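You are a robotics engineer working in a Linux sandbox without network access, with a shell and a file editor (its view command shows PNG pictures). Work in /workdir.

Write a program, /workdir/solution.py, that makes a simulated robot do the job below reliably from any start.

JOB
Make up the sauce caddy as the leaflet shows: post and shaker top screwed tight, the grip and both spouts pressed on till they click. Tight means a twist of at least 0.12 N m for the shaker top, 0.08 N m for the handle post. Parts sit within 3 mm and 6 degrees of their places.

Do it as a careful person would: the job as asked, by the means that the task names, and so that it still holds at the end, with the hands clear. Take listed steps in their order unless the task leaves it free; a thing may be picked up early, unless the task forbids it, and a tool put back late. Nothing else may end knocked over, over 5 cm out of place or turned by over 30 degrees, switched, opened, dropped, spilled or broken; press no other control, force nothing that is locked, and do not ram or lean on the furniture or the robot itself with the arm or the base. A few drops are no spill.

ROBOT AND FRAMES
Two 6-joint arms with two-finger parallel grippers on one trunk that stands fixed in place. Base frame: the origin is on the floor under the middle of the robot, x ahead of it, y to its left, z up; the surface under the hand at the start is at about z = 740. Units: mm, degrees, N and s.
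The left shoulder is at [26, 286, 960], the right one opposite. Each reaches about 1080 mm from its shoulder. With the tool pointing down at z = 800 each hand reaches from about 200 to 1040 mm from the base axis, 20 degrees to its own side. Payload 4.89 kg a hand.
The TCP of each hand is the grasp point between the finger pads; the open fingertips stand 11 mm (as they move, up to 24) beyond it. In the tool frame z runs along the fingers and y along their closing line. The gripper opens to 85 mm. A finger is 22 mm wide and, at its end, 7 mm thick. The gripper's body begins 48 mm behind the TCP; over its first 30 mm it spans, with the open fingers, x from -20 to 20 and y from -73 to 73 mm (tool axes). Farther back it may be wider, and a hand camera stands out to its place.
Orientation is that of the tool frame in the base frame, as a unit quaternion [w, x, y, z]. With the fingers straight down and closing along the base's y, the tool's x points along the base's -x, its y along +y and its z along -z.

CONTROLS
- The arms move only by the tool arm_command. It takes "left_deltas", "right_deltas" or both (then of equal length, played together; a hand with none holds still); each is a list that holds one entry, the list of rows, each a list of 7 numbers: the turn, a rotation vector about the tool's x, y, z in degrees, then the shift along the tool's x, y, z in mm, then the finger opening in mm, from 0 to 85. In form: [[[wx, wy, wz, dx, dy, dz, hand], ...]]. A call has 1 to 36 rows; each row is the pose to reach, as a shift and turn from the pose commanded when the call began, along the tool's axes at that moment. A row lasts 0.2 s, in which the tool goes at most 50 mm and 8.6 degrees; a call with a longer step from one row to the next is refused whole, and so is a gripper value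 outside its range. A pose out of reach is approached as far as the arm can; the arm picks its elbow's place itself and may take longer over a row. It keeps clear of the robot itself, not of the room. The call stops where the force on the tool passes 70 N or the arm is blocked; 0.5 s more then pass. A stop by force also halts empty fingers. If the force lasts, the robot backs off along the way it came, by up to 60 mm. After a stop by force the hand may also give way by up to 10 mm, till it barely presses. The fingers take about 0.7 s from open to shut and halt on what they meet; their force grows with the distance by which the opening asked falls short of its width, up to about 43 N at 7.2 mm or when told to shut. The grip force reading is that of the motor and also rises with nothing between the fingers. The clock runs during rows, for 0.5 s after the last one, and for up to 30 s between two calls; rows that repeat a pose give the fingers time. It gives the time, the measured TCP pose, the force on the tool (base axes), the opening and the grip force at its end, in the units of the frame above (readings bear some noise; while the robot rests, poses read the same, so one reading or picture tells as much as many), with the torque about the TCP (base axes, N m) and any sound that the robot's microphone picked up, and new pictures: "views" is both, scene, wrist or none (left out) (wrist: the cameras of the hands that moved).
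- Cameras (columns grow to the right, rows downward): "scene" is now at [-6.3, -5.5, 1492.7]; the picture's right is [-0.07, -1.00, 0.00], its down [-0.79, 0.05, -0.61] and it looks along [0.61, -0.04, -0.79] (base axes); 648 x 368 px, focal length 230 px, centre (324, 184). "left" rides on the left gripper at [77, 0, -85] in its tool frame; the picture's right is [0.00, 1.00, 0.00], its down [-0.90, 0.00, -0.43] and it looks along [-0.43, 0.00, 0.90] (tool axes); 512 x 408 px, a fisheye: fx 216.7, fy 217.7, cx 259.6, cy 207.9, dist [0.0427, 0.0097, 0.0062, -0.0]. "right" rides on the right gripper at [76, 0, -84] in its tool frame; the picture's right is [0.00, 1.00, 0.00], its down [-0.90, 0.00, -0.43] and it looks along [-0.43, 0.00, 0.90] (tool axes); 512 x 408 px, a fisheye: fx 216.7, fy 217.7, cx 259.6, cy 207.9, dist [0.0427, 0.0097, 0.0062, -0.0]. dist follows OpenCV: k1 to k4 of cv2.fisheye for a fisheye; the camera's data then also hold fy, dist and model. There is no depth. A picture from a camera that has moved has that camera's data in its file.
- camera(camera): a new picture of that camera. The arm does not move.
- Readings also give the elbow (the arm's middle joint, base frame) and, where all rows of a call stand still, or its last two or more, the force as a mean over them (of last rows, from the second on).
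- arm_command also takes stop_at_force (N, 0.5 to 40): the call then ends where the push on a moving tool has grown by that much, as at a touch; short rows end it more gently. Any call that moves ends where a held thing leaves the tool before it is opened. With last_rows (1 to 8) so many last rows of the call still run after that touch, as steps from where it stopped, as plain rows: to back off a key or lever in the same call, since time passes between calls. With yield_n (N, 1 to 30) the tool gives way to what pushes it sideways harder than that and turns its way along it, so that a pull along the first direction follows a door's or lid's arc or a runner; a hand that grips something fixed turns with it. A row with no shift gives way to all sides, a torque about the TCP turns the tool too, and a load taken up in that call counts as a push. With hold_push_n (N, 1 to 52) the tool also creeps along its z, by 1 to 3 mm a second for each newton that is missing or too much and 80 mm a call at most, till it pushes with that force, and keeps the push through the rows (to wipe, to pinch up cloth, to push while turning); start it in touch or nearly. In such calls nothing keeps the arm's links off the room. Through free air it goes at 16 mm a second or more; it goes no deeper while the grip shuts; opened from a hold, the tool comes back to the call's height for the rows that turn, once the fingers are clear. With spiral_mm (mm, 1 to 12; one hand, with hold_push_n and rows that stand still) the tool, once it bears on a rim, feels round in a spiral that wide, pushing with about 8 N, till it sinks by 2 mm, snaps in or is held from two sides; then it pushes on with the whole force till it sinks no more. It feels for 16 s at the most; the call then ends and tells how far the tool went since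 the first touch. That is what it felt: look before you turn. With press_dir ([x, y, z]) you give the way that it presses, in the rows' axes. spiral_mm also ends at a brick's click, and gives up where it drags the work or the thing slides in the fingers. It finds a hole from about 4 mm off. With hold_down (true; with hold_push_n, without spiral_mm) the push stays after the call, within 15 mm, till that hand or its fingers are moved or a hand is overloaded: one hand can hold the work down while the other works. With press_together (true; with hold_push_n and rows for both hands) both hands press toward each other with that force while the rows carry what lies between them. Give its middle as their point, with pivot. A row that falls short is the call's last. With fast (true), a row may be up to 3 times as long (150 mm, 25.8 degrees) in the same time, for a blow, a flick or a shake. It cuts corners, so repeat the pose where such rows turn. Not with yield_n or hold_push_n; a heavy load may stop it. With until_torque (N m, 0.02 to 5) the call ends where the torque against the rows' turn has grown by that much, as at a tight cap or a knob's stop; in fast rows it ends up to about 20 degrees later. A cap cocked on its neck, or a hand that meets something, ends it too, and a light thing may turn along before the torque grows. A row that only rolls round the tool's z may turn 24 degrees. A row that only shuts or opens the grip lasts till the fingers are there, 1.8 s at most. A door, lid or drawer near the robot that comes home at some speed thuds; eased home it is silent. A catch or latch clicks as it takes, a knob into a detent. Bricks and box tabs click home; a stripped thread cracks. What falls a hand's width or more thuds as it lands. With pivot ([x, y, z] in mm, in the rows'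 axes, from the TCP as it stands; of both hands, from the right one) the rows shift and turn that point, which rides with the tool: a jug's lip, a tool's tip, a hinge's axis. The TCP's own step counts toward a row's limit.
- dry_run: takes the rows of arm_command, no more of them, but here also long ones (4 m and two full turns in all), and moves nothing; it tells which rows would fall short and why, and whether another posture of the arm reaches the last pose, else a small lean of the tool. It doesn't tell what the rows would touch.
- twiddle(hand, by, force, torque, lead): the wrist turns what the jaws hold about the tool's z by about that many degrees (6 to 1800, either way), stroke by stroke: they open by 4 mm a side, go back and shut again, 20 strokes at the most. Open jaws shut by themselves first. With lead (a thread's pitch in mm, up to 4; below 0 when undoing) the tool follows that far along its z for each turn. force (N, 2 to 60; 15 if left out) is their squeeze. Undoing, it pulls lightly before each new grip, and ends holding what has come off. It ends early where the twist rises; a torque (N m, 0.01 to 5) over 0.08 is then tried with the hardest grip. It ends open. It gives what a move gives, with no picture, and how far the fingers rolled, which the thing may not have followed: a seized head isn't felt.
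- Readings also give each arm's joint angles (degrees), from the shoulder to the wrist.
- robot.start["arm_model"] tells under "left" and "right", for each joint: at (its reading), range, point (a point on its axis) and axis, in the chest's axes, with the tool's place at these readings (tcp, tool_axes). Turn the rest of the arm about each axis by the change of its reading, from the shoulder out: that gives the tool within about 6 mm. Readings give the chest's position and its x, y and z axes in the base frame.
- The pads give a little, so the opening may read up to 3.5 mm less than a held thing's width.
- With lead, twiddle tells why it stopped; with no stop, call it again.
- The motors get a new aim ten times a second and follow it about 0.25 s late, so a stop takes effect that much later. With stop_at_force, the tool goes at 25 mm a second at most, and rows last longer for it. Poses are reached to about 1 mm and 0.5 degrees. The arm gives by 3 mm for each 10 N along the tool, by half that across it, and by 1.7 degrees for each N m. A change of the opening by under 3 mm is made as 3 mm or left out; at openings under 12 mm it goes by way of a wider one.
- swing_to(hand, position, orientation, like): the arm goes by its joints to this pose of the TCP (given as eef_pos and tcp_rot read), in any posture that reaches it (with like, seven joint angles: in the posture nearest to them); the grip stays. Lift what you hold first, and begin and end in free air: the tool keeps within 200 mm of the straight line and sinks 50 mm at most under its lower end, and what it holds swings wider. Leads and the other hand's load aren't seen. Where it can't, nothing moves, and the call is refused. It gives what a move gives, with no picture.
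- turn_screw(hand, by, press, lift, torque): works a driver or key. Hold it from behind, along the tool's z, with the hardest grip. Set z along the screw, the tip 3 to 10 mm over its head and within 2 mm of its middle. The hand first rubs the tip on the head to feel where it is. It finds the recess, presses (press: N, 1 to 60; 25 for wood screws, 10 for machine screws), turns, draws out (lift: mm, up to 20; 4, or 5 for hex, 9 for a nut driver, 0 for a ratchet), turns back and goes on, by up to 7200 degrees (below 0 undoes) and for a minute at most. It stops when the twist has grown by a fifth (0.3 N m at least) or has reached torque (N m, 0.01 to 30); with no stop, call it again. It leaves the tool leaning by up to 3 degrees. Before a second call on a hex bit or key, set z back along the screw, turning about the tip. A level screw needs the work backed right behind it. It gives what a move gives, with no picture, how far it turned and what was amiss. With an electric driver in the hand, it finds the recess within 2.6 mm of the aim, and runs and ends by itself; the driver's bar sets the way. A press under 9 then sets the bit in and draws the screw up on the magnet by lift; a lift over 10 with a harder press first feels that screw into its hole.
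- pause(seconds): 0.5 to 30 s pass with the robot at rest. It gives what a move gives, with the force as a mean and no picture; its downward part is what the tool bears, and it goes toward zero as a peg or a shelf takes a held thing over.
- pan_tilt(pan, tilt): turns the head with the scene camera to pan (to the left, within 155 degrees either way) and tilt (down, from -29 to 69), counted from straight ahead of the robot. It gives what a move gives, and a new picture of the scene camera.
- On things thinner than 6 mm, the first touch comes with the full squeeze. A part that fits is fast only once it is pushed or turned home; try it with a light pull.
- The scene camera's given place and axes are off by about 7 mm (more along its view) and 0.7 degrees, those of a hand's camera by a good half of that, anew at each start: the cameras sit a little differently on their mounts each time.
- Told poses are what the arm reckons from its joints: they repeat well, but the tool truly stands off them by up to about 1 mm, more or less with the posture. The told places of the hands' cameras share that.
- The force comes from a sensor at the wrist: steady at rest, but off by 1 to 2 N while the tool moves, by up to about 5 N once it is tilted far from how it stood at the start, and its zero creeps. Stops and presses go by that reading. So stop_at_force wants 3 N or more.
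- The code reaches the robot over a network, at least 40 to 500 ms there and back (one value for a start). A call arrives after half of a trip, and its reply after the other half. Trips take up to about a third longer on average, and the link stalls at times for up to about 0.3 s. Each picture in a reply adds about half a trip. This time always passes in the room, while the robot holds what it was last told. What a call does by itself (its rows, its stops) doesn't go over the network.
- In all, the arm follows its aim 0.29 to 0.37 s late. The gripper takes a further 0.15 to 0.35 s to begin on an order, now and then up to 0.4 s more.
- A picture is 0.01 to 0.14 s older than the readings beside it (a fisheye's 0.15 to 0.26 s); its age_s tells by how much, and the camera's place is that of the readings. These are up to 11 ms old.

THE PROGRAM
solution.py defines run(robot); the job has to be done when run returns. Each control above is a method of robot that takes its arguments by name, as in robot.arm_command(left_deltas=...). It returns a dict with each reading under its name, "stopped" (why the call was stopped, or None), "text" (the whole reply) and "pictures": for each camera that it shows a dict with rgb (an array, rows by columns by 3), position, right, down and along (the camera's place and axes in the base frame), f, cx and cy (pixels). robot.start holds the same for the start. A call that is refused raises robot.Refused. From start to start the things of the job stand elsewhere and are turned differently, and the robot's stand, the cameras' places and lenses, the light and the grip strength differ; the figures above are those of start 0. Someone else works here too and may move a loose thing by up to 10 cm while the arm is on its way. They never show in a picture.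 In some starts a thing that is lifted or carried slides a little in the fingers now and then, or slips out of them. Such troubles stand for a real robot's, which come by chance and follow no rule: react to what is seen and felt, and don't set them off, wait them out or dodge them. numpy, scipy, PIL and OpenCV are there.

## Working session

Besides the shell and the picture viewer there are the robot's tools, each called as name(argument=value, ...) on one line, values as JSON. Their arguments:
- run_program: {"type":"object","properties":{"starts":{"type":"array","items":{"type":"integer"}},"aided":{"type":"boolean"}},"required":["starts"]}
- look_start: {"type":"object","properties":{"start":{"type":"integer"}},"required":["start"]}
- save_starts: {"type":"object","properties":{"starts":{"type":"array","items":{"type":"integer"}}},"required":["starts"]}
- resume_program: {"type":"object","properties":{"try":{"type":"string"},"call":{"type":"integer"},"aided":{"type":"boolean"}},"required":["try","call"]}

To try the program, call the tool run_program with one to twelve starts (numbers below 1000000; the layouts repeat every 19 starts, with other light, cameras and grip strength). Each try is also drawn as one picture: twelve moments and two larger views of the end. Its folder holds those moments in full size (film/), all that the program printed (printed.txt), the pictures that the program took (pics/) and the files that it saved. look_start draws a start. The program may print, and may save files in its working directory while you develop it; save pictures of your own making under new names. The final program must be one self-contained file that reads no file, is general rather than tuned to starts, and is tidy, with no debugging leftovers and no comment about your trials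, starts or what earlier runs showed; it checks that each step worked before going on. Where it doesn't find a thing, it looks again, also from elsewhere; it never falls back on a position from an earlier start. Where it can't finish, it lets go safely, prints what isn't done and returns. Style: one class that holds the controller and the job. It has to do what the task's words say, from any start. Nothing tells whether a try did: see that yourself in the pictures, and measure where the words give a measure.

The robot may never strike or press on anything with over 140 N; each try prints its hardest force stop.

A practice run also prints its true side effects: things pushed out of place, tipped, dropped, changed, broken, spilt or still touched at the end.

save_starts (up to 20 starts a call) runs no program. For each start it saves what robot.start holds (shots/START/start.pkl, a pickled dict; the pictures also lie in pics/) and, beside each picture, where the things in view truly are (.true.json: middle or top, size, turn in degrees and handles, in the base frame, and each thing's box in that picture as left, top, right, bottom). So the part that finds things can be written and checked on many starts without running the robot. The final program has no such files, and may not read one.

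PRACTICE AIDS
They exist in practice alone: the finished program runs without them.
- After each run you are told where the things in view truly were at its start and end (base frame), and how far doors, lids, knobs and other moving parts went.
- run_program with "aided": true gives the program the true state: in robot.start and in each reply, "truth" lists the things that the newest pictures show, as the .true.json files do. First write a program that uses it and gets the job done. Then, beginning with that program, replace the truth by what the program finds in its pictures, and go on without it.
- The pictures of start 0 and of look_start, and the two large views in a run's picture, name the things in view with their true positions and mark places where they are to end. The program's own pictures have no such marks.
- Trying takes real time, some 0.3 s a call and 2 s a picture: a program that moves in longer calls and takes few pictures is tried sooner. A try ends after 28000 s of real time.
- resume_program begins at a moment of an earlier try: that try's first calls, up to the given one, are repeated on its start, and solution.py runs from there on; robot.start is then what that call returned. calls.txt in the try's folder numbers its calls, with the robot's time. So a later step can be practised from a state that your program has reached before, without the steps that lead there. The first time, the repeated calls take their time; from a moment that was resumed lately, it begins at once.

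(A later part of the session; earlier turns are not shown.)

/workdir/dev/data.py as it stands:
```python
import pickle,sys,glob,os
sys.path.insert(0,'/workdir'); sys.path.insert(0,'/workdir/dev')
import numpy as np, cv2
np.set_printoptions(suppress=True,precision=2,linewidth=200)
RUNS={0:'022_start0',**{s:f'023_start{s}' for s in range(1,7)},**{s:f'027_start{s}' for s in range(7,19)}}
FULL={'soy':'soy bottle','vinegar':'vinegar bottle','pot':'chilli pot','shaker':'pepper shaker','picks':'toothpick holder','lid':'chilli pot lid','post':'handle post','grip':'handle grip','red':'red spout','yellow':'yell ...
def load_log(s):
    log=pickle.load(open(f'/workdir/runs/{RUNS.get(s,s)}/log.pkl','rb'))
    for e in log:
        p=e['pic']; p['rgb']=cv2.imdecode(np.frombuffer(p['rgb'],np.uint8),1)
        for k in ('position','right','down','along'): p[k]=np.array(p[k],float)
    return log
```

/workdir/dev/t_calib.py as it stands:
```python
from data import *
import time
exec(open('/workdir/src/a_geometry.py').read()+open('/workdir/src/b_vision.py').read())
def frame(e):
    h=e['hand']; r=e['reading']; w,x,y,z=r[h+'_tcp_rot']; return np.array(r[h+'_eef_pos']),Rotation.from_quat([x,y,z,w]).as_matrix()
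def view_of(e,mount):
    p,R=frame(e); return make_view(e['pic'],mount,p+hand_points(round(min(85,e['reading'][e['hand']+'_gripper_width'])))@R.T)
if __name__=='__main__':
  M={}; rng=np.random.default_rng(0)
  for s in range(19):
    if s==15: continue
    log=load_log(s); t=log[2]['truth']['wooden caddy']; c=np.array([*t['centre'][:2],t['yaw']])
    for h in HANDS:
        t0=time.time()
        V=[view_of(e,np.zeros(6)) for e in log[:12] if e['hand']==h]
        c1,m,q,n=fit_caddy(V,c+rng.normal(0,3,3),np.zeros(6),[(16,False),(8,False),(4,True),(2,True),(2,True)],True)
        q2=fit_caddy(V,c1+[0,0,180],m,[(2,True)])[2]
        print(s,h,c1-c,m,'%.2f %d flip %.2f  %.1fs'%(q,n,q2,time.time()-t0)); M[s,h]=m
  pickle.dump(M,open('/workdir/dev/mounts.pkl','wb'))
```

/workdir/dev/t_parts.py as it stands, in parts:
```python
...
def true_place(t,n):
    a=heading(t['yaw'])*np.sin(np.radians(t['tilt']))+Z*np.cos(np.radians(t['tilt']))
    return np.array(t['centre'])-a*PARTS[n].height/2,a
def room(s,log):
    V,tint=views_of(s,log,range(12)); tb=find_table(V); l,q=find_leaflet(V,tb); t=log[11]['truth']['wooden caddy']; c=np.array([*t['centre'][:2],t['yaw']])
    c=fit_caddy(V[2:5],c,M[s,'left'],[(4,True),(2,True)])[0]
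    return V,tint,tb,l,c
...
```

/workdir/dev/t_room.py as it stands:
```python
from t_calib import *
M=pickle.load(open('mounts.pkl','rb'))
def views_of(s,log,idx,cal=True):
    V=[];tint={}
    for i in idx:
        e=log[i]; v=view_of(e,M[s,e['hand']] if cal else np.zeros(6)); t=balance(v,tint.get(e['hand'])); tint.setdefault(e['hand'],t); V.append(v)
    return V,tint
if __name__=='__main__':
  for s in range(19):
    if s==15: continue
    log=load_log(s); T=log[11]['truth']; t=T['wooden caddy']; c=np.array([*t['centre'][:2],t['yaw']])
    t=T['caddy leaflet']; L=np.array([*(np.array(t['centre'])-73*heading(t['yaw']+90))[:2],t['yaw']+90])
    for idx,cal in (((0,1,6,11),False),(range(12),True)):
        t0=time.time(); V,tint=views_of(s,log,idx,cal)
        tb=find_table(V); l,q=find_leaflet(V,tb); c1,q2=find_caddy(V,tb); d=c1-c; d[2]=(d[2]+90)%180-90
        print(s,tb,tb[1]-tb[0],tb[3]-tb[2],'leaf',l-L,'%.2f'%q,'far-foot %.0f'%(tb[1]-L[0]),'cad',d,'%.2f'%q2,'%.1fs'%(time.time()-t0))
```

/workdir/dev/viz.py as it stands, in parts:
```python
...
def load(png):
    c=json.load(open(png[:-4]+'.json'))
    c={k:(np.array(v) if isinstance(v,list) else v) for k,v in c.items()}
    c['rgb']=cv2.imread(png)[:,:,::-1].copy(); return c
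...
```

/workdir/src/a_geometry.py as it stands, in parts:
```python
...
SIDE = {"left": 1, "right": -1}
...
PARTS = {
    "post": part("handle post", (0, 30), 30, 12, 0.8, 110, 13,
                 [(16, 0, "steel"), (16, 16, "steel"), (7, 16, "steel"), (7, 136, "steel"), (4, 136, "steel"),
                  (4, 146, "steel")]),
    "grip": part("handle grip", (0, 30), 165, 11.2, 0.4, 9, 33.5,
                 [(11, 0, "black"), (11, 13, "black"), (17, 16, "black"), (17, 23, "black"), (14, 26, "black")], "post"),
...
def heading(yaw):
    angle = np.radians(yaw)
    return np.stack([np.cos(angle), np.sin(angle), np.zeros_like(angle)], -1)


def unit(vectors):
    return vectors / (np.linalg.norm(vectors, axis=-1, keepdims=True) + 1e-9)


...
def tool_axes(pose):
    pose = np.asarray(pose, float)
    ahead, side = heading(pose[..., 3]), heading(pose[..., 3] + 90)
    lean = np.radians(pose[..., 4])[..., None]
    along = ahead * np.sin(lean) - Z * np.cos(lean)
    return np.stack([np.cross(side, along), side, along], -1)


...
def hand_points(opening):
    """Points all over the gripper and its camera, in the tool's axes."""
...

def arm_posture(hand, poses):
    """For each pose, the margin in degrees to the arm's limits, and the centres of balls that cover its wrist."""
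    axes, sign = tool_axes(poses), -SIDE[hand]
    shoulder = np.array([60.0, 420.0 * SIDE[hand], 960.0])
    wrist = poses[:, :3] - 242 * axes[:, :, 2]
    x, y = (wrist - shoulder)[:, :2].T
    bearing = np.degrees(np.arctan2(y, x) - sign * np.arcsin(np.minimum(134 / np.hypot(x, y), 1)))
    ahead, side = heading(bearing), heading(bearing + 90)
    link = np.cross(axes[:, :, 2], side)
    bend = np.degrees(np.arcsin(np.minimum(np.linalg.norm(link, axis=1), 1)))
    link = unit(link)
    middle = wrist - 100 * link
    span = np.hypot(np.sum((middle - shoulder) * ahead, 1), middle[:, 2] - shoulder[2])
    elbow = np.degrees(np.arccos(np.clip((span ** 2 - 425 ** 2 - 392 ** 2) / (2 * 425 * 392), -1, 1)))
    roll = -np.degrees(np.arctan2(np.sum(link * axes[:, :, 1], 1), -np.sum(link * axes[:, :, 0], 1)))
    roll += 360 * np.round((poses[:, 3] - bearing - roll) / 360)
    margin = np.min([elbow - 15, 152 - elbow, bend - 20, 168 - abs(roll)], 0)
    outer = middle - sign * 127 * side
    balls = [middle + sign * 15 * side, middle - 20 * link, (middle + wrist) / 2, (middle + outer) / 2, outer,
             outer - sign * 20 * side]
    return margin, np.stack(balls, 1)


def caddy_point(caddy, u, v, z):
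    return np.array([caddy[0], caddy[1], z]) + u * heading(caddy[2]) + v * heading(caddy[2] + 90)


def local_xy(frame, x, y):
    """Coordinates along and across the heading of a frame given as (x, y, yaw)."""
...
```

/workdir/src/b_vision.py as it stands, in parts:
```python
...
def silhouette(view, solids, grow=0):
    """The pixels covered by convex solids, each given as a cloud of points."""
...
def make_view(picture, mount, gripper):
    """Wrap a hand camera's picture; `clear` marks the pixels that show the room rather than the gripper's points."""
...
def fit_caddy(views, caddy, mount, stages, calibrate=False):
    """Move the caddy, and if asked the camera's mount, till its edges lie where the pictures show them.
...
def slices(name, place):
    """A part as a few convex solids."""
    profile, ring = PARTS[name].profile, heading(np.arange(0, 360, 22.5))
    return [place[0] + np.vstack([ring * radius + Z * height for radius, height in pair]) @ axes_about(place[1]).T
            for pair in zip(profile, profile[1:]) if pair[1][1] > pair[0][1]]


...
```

View /tmp/a.png

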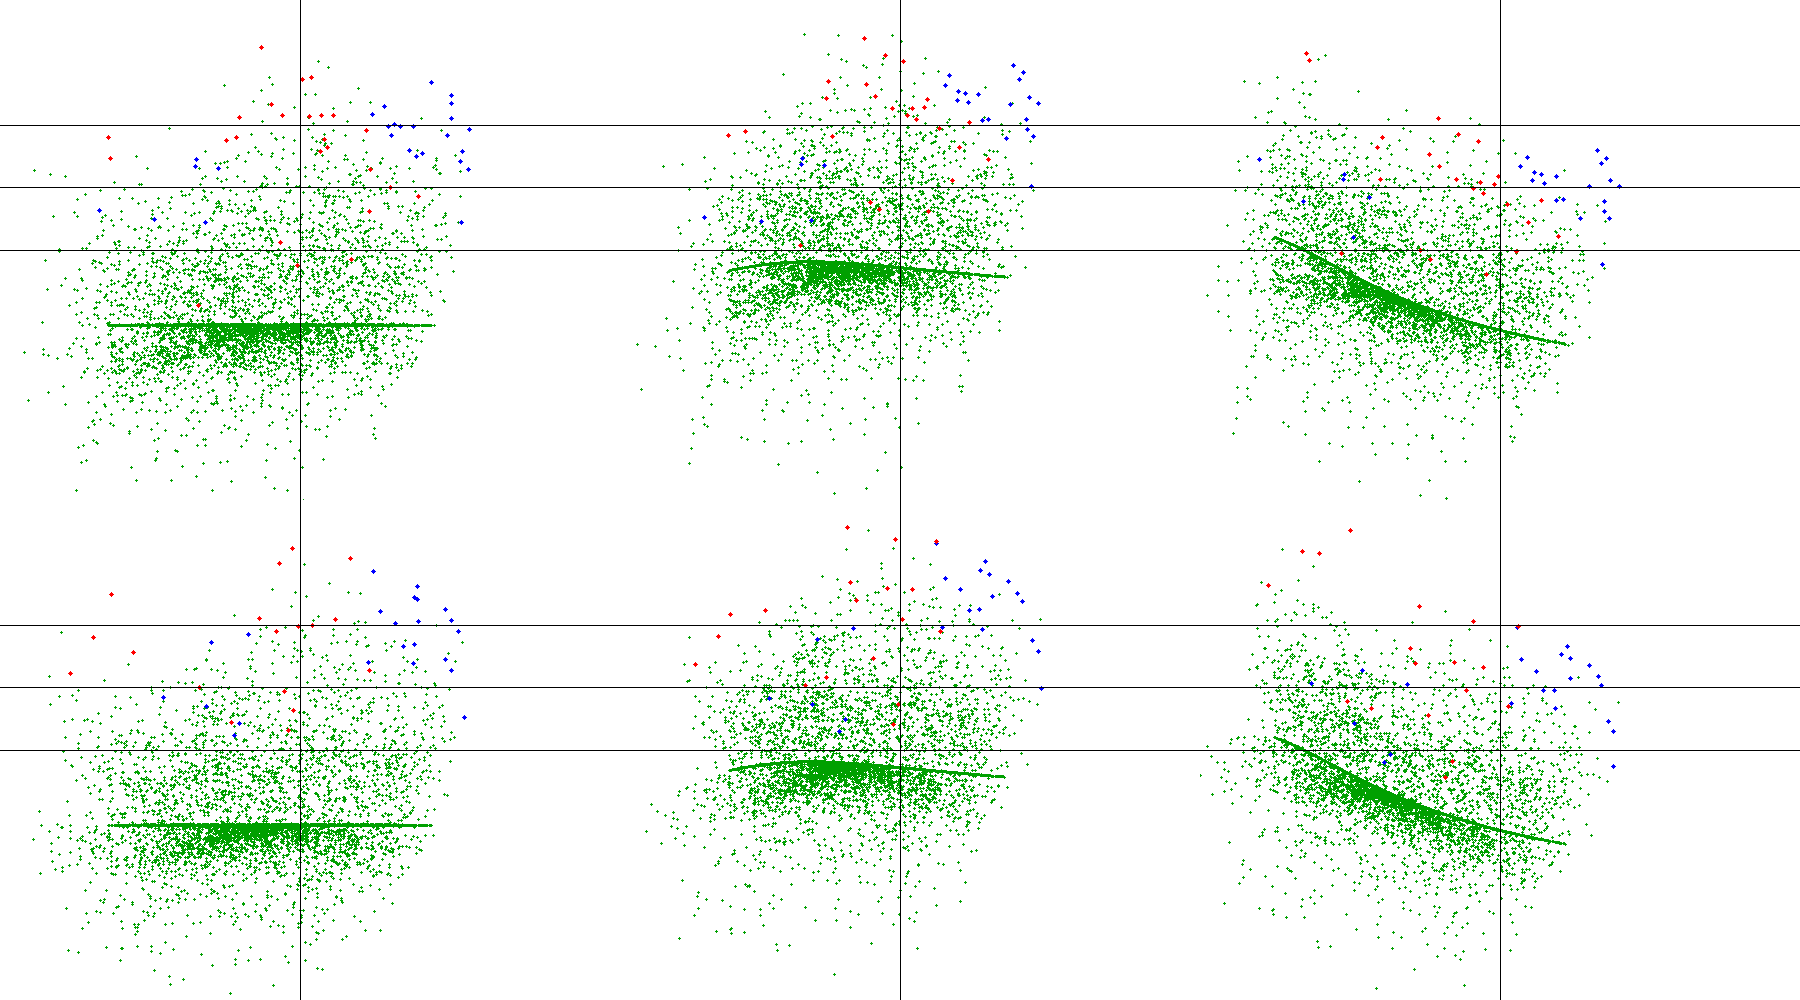

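```bash
cd /workdir/dev && cat > t_self2.py <<'E'
from t_calib import *
import re
D=pickle.load(open('../runs/028_start0/self.pkl','rb'))
def feats(hand,poses):
    axes, sign = tool_axes(poses), -SIDE[hand]
    shoulder = np.array([60.0, 420.0 * SIDE[hand], 960.0])
    wrist = poses[:, :3] - 242 * axes[:, :, 2]
    x, y = (wrist - shoulder)[:, :2].T
    bearing = np.degrees(np.arctan2(y, x) - sign * np.arcsin(np.minimum(134 / np.hypot(x, y), 1)))
    ahead, side = heading(bearing), heading(bearing + 90)
    link = unit(np.cross(axes[:, :, 2], side)); middle = wrist - 100 * link
    r=np.sum((middle - shoulder) * ahead, 1); hz=middle[:, 2] - shoulder[2]; span = np.hypot(r,hz)
    elbow = np.degrees(np.arccos(np.clip((span ** 2 - 425 ** 2 - 392 ** 2) / (2 * 425 * 392), -1, 1)))
    up=np.degrees(np.arctan2(hz,r)+np.arccos(np.clip((span**2+425**2-392**2)/(2*425*span),-1,1)))
    fore=up-elbow; la=np.degrees(np.arctan2(link[:,2],np.sum(link*ahead,1)))
    other=np.hypot(wrist[:,0]-60,wrist[:,1]+420*SIDE[hand])
    return np.c_[elbow,up,fore,la,(la-fore+180)%360-180,sign*np.degrees(np.arcsin(np.sum(axes[:,:,2]*side,1))),wrist*[1,SIDE[hand],1],other,r]
OK=[];B=[]
for h,path,t in D:
    m=re.search(r'fall short: row (\d+)',t); k=int(m.group(1))-1 if m else len(path)
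    if k: OK.append(feats(h,path[:k]))
    if m: B.append((re.search(r'\(row \d+: ([^;]*); short by ([\d.]+) mm and ([\d.]+)',t).groups(),h,path[k],feats(h,path[k:k+1])[0]))
OK=np.vstack(OK); np.set_printoptions(precision=0)
print('elbow up fore link fold sidelean wrist other r')
for g,h,p,f in sorted(B,key=lambda b:(b[0][0],b[3][4])):
    if 'other' not in g[0]: print(g[0][-12:],g[1],h[0],p[2:],f)
print(np.percentile(OK,[0,.1,1,99,99.9,100],axis=0))
o=np.array([f for g,h,p,f in B if 'other' in g[0]]); print('other',np.sort(o[:,9]), [(d,(OK[:,9]<d).sum()) for d in (250,300,330,360,400)])
E
python3 t_self2.py
```

```text
elbow up fore link fold sidelean wrist other r
he shoulder) 12.0 r [761.  30.  90.] [ 106.   13.  -94.   90. -176.    9.  376.  158.  761.  659.  388.]
he shoulder) 25.0 r [754.  86.  90.] [ 107.   11.  -95.   90. -175.   63.  357.  145.  754.  639.  382.]
he shoulder) 5.0 r [900.  31.  90.] [ 130.   33.  -97.   90. -173.   -8.  215.  123.  900.  564.  307.]
he shoulder) 4.0 r [900. -14.  90.] [ 130.   33.  -98.   90. -172.  -27.  331.  224.  900.  699.  306.]
he shoulder) 35.0 l [863. -32.  90.] [ 124.   27.  -98.   90. -172.   21.  356.  227.  863.  712.  327.]
he shoulder) 9.0 l [900. -41.  90.] [ 134.   32. -102.   90. -168.   20.  270.  195.  900.  650.  277.]
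he shoulder) 7.0 l [900. -43.  90.] [ 135.   31. -104.   90. -166.   56.  350.  348.  900.  821.  268.]
he shoulder) 11.0 r [949.  49.  90.] [ 144.   39. -105.   90. -165.   28.  228.  213.  949.  655.  231.]
he shoulder) 8.0 l [900. -21.  90.] [ 138.   30. -107.   90. -163.   61.  337.  482.  900.  943.  251.]
he shoulder) 13.0 r [900. -24.  90.] [ 139.   29. -110.   90. -160.  -14.  316.  328.  900.  790.  237.]
he shoulder) 14.0 l [900. -35.  90.] [ 140.   29. -111.   90. -159.   26.  266.  250.  900.  701.  231.]
he shoulder) 19.0 l [900. -65.  90.] [ 141.   28. -112.   90. -158.   55.  256.  248.  900.  696.  224.]
robot's body 23.0 l [900. -40.  90.] [ 125.   33.  -92.   90. -178.  -12.  167.   67.  900.  499.  343.]
robot's body 25.0 r [900. -55.  90.] [ 135.   31. -104.   90. -166.  -65.  300.  241.  900.  703.  268.]
robot's body 14.0 l [900.  20.  90.] [ 136.   31. -105.   90. -165.  -49.  226.  176.  900.  619.  263.]
robot's body 79.0 r [1034. -132.  -60.] [ 139.  164.   25.  -58.  -83.   20.  152.  452. 1155.  877.  -53.]
robot's body 33.0 l [1039.  -53.   75.] [ 147.  143.   -3.  -63.  -59.   56.  220.  460. 1102.  894.   51.]
robot's body 36.0 r [ 976. -110.  -60.] [ 148.  141.   -7.  -55.  -48.   30.  220.  495. 1097.  928.   57.]
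robot's body 22.0 r [ 935. -101.  -60.] [ 147.  114.  -32.  -54.  -21.   32.  277.  551. 1056.  995.  156.]
robot's body 7.0 l [981. -59.  48.] [ 148.  143.   -5.  -22.  -17.   44.  254.  454. 1143.  895.   51.]
robot's body 9.0 r [1002.   48.   36.] [ 147.  149.    2.    2.   -1.   36.  244.  399. 1197.  840.   28.]
robot's body 2.0 l [975.  24.  60.] [  89.   54.  -36.   13.   48.  -59.  300. -218. 1096.  314.  571.]
robot's body 3.0 l [ 941. -153.  -60.] [ 101.   57.  -44.    8.   52.  -60.  271. -169. 1062.  328.  513.]
robot's body 4.0 l [ 900. -163.  -60.] [  76.   38.  -38.   22.   60.  -57.  315. -285. 1021.  289.  644.]
robot's body 3.0 l [ 900. -148.  -60.] [  97.   49.  -48.   21.   69.  -58.  415. -123. 1021.  463.  542.]
robot's body 4.0 l [ 900. -132.  -60.] [ 115.   59.  -56.   13.   70.  -59.  424.    7. 1021.  561.  437.]
robot's body 27.0 r [873. 140. -60.] [141.  70. -72.   4.  76. -60. 210.  56. 994. 499. 271.]
robot's body 4.0 l [ 900. -155.  -60.] [ 123.   62.  -62.   19.   80.  -58.  242.  -48. 1021.  414.  389.]
robot's body 57.0 r [823. -18.  60.] [ 101.   42.  -59.   23.   82.  -57.  273. -167.  944.  330.  518.]
robot's body 5.0 r [900. 162. -60.] [ 144.   72.  -72.   16.   88.  -59.  102.   49. 1021.  471.  253.]
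robot's body 26.0 l [857.  73.  60.] [130.  57. -72.  20.  92. -58. 488. 245. 978. 790. 349.]
robot's body 15.0 l [ 900. -163.  -75.] [  90.   35.  -55.   52.  107.  -65.  338. -166.  963.  377.  573.]
robot's body 10.0 r [781. -12.  60.] [124.  41. -83.  33. 116. -53. 201. -30. 902. 414. 369.]
robot's body 20.0 r [750.  32.  48.] [113.  38. -75.  44. 120. -21. 192. -86. 912. 359. 434.]
robot's body 15.0 l [900.  40.  75.] [119.  46. -73.  47. 120. -68. 389.  46. 963. 570. 411.]
robot's body 40.0 l [762.  -3.  60.] [112.  33. -79.  47. 126. -43. 237. -65. 883. 396. 430.]
robot's body 10.0 r [934. 126. -75.] [138.  56. -81.  45. 126. -69. 355. 165. 997. 655. 295.]
robot's body 12.0 r [880.  20.  75.] [ 105.   37.  -68.   66.  135.  -50.   94. -121.  943.  301.  485.]
robot's body 8.0 l [ 900. -162.  -75.] [134.  48. -86.  52. 138. -65. 184.  41. 963. 478. 313.]
robot's body 74.0 r [824. 153. -75.] [120.  34. -86.  56. 142. -63. 307.  38. 887. 520. 378.]
robot's body 54.0 l [773. -38.  60.] [124.  35. -89.  57. 146. -22. 127.  -7. 894. 418. 357.]
robot's body 41.0 l [853. -54.  75.] [106.  33. -73.  75. 147.  -7. 184. -81. 916. 361. 472.]
robot's body 89.0 l [783. -15.  75.] [105.  25. -80.  71. 150. -39. 223. -59. 846. 396. 455.]
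robot's body 43.0 l [796.  -5.  90.] [  77.   12.  -65.   90.  155.  -57.  209. -159.  796.  301.  582.]
robot's body 4.0 l [813.  15.  60.] [ 146.   40. -106.   49.  155.  -40.  220.  152.  934.  594.  216.]
robot's body 60.0 l [836. -38.  75.] [116.  33. -83.  73. 156. -26. 124. -29. 898. 396. 404.]
robot's body 15.0 l [807.   3.  60.] [ 146.   38. -109.   52.  161.  -36.  188.  146.  928.  580.  210.]
robot's body 16.0 r [900. -28.  90.] [105.  31. -74.  90. 164. -68. 337.  16. 900. 516. 471.]
robot's body 21.0 r [882. -20.  90.] [102.  28. -74.  90. 164. -56. 369.  28. 882. 544. 481.]
robot's body 17.0 l [900.   7.  90.] [105.  31. -74.  90. 164. -66. 186. -52. 900. 389. 470.]
robot's body 15.0 l [921. -57.  90.] [111.  35. -77.  90. 167.   0. 186. -22. 921. 418. 439.]
robot's body 20.0 l [1037.    1.   90.] [ 137.   58.  -79.   90.  169.  -64.   76.   91. 1037.  512.  300.]
robot's body 13.0 r [908.  -8.  90.] [114.  33. -81.  90. 171. -61. 203.   4. 908. 447. 419.]
robot's body 83.0 r [812.  42.  75.] [ 130.   28. -102.   75.  177.   -3.  189.   97.  874.  532.  295.]
robot's body 30.0 r [900.  19.  90.] [120.  33. -87.  90. 177. -49.  77.  17. 900. 438. 380.]
[[  17.    2. -112.  -75. -179.  -68.   94. -390.  756.  169.   28.]
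 [  18.   18.  -97.  -75.  -70.  -65.  141. -369.  825.  218.  110.]
 [  37.   30.  -76.  -67.  -39.  -53.  236. -303.  903.  312.  191.]
 [ 146.  111.    0.   61.  131.   57.  693.  519. 1251. 1055.  739.]
 [ 150.  130.   10.   90.  170.   67.  776.  615. 1273. 1156.  785.]
 [ 151.  148.   14.   90.  179.   69.  818.  661. 1281. 1218.  798.]]
other [108. 121. 127. 136. 141. 145. 147. 156. 158. 170. 170. 174. 185. 192. 201. 205. 207. 212. 220. 225. 225. 228. 234. 236. 239. 240. 244. 245. 248. 250. 251. 254. 256. 275. 289. 298. 325.] [(250, np.int64(39)), (300, np.int64(139)), (330, np.int64(244)), (360, np.int64(383)), (400, np.int64(635))]
```

```bash
cd /workdir && python3 - <<'E'
s=open('src/a_geometry.py').read()
old=s[s.index("def arm_posture"):s.index("def caddy_point")]
new='''def arm_posture(hand, poses):
    """For each pose, the margin in degrees to the arm's limits, and the centres of balls that cover its wrist."""
    axes, sign = tool_axes(poses), -SIDE[hand]
    shoulder = np.array([60.0, 420.0 * SIDE[hand], 960.0])
    wrist = poses[:, :3] - 242 * axes[:, :, 2]
    x, y = (wrist - shoulder)[:, :2].T
    bearing = np.degrees(np.arctan2(y, x) - sign * np.arcsin(np.minimum(134 / np.hypot(x, y), 1)))
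    ahead, side = heading(bearing), heading(bearing + 90)
    inward = -sign * np.degrees(np.arcsin(np.sum(axes[:, :, 2] * side, 1)))
    link = unit(np.cross(axes[:, :, 2], side))
    middle = wrist - 100 * link
    out, up = np.sum((middle - shoulder) * ahead, 1), middle[:, 2] - shoulder[2]
    elbow = np.arccos(np.clip((out ** 2 + up ** 2 - 425 ** 2 - 392 ** 2) / (2 * 425 * 392), -1, 1))
    forearm = np.arctan2(up, out) - np.arctan2(425 * np.sin(elbow), 392 + 425 * np.cos(elbow))
    fold, elbow = np.degrees([np.arctan2(link[:, 2], np.sum(link * ahead, 1)) - forearm, elbow])
    roll = -np.degrees(np.arctan2(np.sum(link * axes[:, :, 1], 1), -np.sum(link * axes[:, :, 0], 1)))
    roll += 360 * np.round((poses[:, 3] - bearing - roll) / 360)
    joints = [elbow - 15, 152 - elbow, 70 + inward, 168 - abs(roll), 152 - fold]
    own_arm = [55 - inward, (165 - fold - inward) / 2, np.maximum(145 - elbow, (out - 170) / 4), (out - 20) / 4]
    trunk = [(np.hypot(x, y + 2 * shoulder[1]) - 295) / 4,
             np.maximum(wrist[:, 0] - 235, wrist[:, 2] - 1040) / 4]
    outer = middle - sign * 127 * side
    balls = [middle + sign * 15 * side, middle - 20 * link, (middle + wrist) / 2, (middle + outer) / 2, outer,
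             outer - sign * 20 * side]
    return np.min(joints + own_arm + trunk, 0), np.stack(balls, 1)


'''
open('src/a_geometry.py','w').write(s.replace(old,new))
E
cd dev; python3 - <<'E'
from t_calib import *
ok,bad=pickle.load(open('self2.pkl','rb'))
for sd,h in ((1,'left'),(-1,'right')):
    m=arm_posture(h,ok[ok[:,0]==sd][:,1:6])[0]; print('ok rejected',(m<=0).mean(), 'lean<=24',(m<=0)[abs(ok[ok[:,0]==sd][:,5])<=24].mean())
    b=bad[bad[:,0]==sd]; m=arm_posture(h,b[:,1:6])[0]; print(np.c_[b,m][m>0])
E
cat > t_aim.py <<'E'
from t_parts import *
E_={}
for s in map(int,sys.argv[1:]):
    log=load_log(s); V,tint,tb,l,c0=room(s,log); del V; out={'aim':[],'verify':[]}; rng=np.random.default_rng(s)
    for i,e in enumerate(log):
        tag=e['tag'].split()
        if tag[0] not in out: continue
        n=tag[1]; T=e['truth']; t=T['wooden caddy']; c=np.array([*t['centre'][:2],t['yaw']])
        p,R=frame(e); g=hand_points(round(min(85,e['reading'][e['hand']+'_gripper_width']))); g=g[(g[:,0]<25)&(g[:,2]>-95)]
        v=make_view(e['pic'],M[s,e['hand']],p+g@R.T)
        P={k:true_place(T[FULL[k]],k) for k in PARTS}
        v.clear&=~silhouette(v,[x for o in P.items() for x in slices(*o)],4)
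        c1,_,q,k=fit_caddy([v],c+rng.normal(0,2,3),M[s,e['hand']],[(10,False),(6,True),(3,True),(2,True)])
        d=(caddy_point(c1,*PARTS[n].seat,0)-caddy_point(c,*PARTS[n].seat,0))[:2]
        out[tag[0]].append('%s %+.1f%+.1f %.2f/%d'%(n[:3],*d,q,k))
    for k in out:
        if len(out[k])>4: print(s,k[0],'|'.join(out[k]))
E
(python3 t_aim.py 0 1 2 5 6  > /tmp/p1.txt &  python3 t_aim.py 9 12 13 14 18 > /tmp/p2.txt; wait); cat /tmp/p1.txt /tmp/p2.txt
```

```text
ok rejected 0.027316965273169652 lean<=24 0.004234297812279464
[[   1.    295.48 -310.88  837.52  -51.5   -24.      0.      0.87]]
ok rejected 0.025151682294539436 lean<=24 0.004458687473874878
[[  -1.    293.13  301.93  923.61 -103.44  -36.      0.      2.75]]
0 a pos +0.7-0.0 0.99/338|pos +0.0+0.1 1.00/389|gri -0.7+0.0 1.00/393|soy -1.3+0.8 0.79/313|vin +0.1+0.7 0.99/243|red -1.2-0.3 0.99/250|yel -0.7+0.1 0.95/245|pot -0.4+0.1 0.98/84|sha -0.4-0.2 0.99/163|pic -0.2+1.2 0.92/91|top +0.0+0.7 0.89/72|lid -0.2-0.3 0.98/59
0 v pos -0.9+0.0 1.00/393|gri -1.0+0.0 1.00/393|soy -0.9+1.3 0.80/286|vin -0.2+1.2 0.91/240|red -1.1-0.0 1.00/250|yel -0.6-0.1 0.99/249|pot +0.1+0.3 0.98/62|sha -0.3-0.3 0.99/134|pic +0.2+0.9 0.97/72|top +1.6-0.2 0.98/61|lid -0.3+0.0 0.98/59
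1 a pos +0.6-2.5 0.86/6|pos +0.5-0.2 1.00/390|gri -0.2-0.9 1.00/393|soy +0.1-0.9 0.91/266|vin -1.0-0.9 0.99/245|red +0.9-0.8 0.96/239|yel -1.2-0.7 1.00/246|pot +1.6+0.3 0.78/81|sha +1.6+0.0 0.91/105|pic +4.1+0.3 0.86/73|top +2.0+0.0 0.97/57|lid +0.7-0.1 0.98/61
1 v pos +0.1-0.7 1.00/394|gri -0.0-0.9 1.00/393|soy +0.0-1.2 0.88/247|vin -1.1-0.6 1.00/250|red +1.0-1.0 0.93/240|yel -1.1-0.7 1.00/238|pot +1.9+0.1 0.81/67|sha +1.4-0.9 0.96/74|pic +4.3+0.3 0.95/61|top +3.1-0.1 0.97/58|lid +1.0-0.1 0.98/59
2 a pos -0.6+0.6 0.81/346|pos -0.5-0.2 1.00/389|gri -0.5+0.7 0.98/393|soy -1.0+1.3 1.00/326|vin -0.4+1.5 0.97/240|red -0.8+1.1 1.00/251|yel -0.4+1.5 0.89/238|pot +0.8-0.1 0.88/106|sha +0.4+0.2 0.98/160|pic +5.0+0.9 0.89/83|top +2.6-0.4 0.72/67|lid +0.6-0.5 0.92/60
2 v pos -0.1-0.1 0.99/392|gri -0.6+0.9 0.98/393|soy -0.8+1.1 0.99/321|vin -0.3+1.3 0.85/234|red -0.8+1.2 0.99/250|yel -0.4+1.0 0.95/241|pot +1.0+0.2 0.89/63|sha +0.3-0.0 0.93/133|pic +4.8+0.5 0.98/64|top +2.6-0.5 0.98/60|lid +0.8-0.2 0.97/60
5 a pos -1.0+0.6 0.97/86|pos -0.1-0.0 1.00/389|gri -0.1-0.1 1.00/391|soy +0.2-0.2 0.99/316|vin -0.2-0.3 0.95/240|red +0.3-0.4 1.00/246|yel -0.2+0.5 0.94/235|pot +1.4+0.5 0.83/77|sha -0.3+1.0 0.91/161|pic +0.4+0.5 0.97/96|top +0.6+0.6 0.92/88|lid +1.0-0.2 0.98/61
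5 v pos +0.3-0.4 0.99/328|gri +0.3-0.3 1.00/388|soy +0.5-0.0 1.00/317|vin -0.5+0.2 0.88/224|red +0.4-0.1 0.99/248|yel -0.2+0.2 0.84/239|pot +1.1+0.3 0.84/61|sha +0.1+0.8 0.91/132|pic +0.4+0.5 0.93/68|top +2.1-0.5 0.93/60|lid +1.1-0.1 0.98/61
6 a pos +0.4+0.9 0.86/371|pos +1.2+1.4 0.86/270|gri -0.1+1.2 0.97/273|soy -0.4+2.1 0.89/116|vin +0.9+1.7 0.99/96|red +0.8+2.6 0.87/89|red +0.6+2.7 0.90/89|red +0.9+2.2 0.93/89|red +1.0+2.4 0.96/89
9 a pos +0.6-0.2 0.82/382|pos +0.5-0.2 0.99/389|gri -0.2-0.5 1.00/393|soy -0.3-0.8 0.84/256|vin +0.1+0.2 1.00/242|red -0.5-1.1 0.79/239|yel -0.0-0.7 0.97/242|pot -0.0-0.9 0.59/85|sha +0.7-0.6 0.68/108|pic +0.1-0.2 0.67/81|top +2.6+0.1 0.91/75|lid +0.2+0.4 0.98/62
9 v pos +0.2-0.4 1.00/393|gri -0.0-0.5 1.00/393|soy +0.0-0.7 0.76/236|vin +0.0+0.5 0.96/249|red -0.0-0.8 0.77/242|yel -0.1-0.7 0.98/246|pot +1.2-1.2 0.40/66|sha +4.5-0.5 0.67/80|pic +0.5-0.2 0.56/62|top +2.5-0.2 0.97/60|lid +0.1+0.3 0.98/62
12 a pos +0.5-0.6 0.87/381|pos -1.9-1.1 1.00/389|gri -0.6-0.6 1.00/391|soy -0.3-0.3 0.85/259|vin -0.1-0.7 1.00/245|red -1.3-1.1 0.89/236|yel -2.0-1.2 1.00/247|pot -1.4-1.2 0.69/87|sha -0.8-0.7 0.90/111|pic -0.4-0.1 0.89/97|top -0.9-0.9 0.98/48|lid -0.5-0.1 0.97/69
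12 v pos -1.9-1.0 1.00/392|gri -0.6-0.4 1.00/392|soy -0.1-0.3 0.82/230|vin -0.6-0.4 1.00/249|red -1.5-1.3 0.97/243|yel -1.6-1.2 0.99/248|pot -0.3-0.7 0.77/65|sha -0.6-0.6 0.86/82|pic +0.2-0.2 0.99/67|top +0.9-0.1 0.98/59|lid -0.4-0.2 0.92/65
13 a pos +0.3-2.1 0.88/7|pos +0.0+0.2 0.98/390|gri -1.0-0.3 1.00/393|soy -0.4-0.1 1.00/307|vin -0.4-0.6 0.82/214|red -0.2-0.1 0.93/236|yel -0.5-0.1 0.76/209|pot -0.2-0.2 0.74/85|sha +0.3+0.1 0.86/115|pic +4.1-1.0 0.96/52|top +1.8-0.4 0.83/76|lid +1.3-0.4 0.69/64
13 v pos -0.2-0.1 0.98/393|gri -0.1-0.3 0.98/393|soy +0.2+0.1 0.99/305|vin -0.4+0.2 0.78/202|red -0.3+0.0 0.99/232|yel -0.3-0.2 0.84/216|pot -0.2-0.9 0.73/69|sha +0.4-0.5 0.94/82|pic +4.0-0.8 0.91/54|top +1.5-0.7 0.98/61|lid +1.3-0.1 0.82/60
14 a pos -0.2+0.6 0.66/341|pos -0.1+0.3 0.97/389|gri -0.3-0.3 0.99/393|soy -0.7-0.1 1.00/316|vin -0.4+0.1 0.85/254|red +0.6-0.4 0.99/247|yel -0.3+0.6 0.96/223|pot +1.5-2.1 0.62/81|sha +0.8+0.1 0.96/161|pic +5.1+0.3 0.89/79|top -0.2-0.3 0.98/56|lid +1.6-0.3 0.98/57
14 v pos -0.4-0.2 1.00/347|gri -0.7-0.2 0.99/393|soy -0.6+0.1 1.00/318|vin -0.3+0.7 0.96/244|red +0.4+0.0 0.98/245|yel -0.1+0.7 0.97/233|pot +4.6-2.7 0.73/48|sha +0.7+0.2 0.92/130|pic +4.9+0.1 0.97/65|top +1.6-1.1 0.97/60|lid +1.5-0.1 0.98/58
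18 a pos +1.5+0.3 0.94/346|pos +0.7+0.9 1.00/389|gri +0.7+0.2 0.99/392|soy +0.0+0.7 0.87/318|vin +1.2+0.3 0.85/226|red +0.4+0.3 0.99/242|yel +1.1+0.2 0.93/218|pot +3.1-1.5 0.70/69|sha +1.0+0.3 0.95/161|pic +4.5+0.4 0.77/65|top +4.5-0.5 0.72/81|lid +0.9+0.0 0.97/60
18 v pos +0.9+0.3 1.00/335|gri +0.4+0.3 1.00/391|soy +0.2+0.4 0.86/296|vin +0.8+0.7 0.88/217|red +0.3+0.3 0.99/241|yel +1.1+0.3 0.87/210|pot +1.9-2.0 0.76/54|sha +1.3+0.0 0.96/132|pic +4.7+0.1 0.86/63|top +3.1-0.4 0.95/60|lid +1.0+0.0 0.98/60
```

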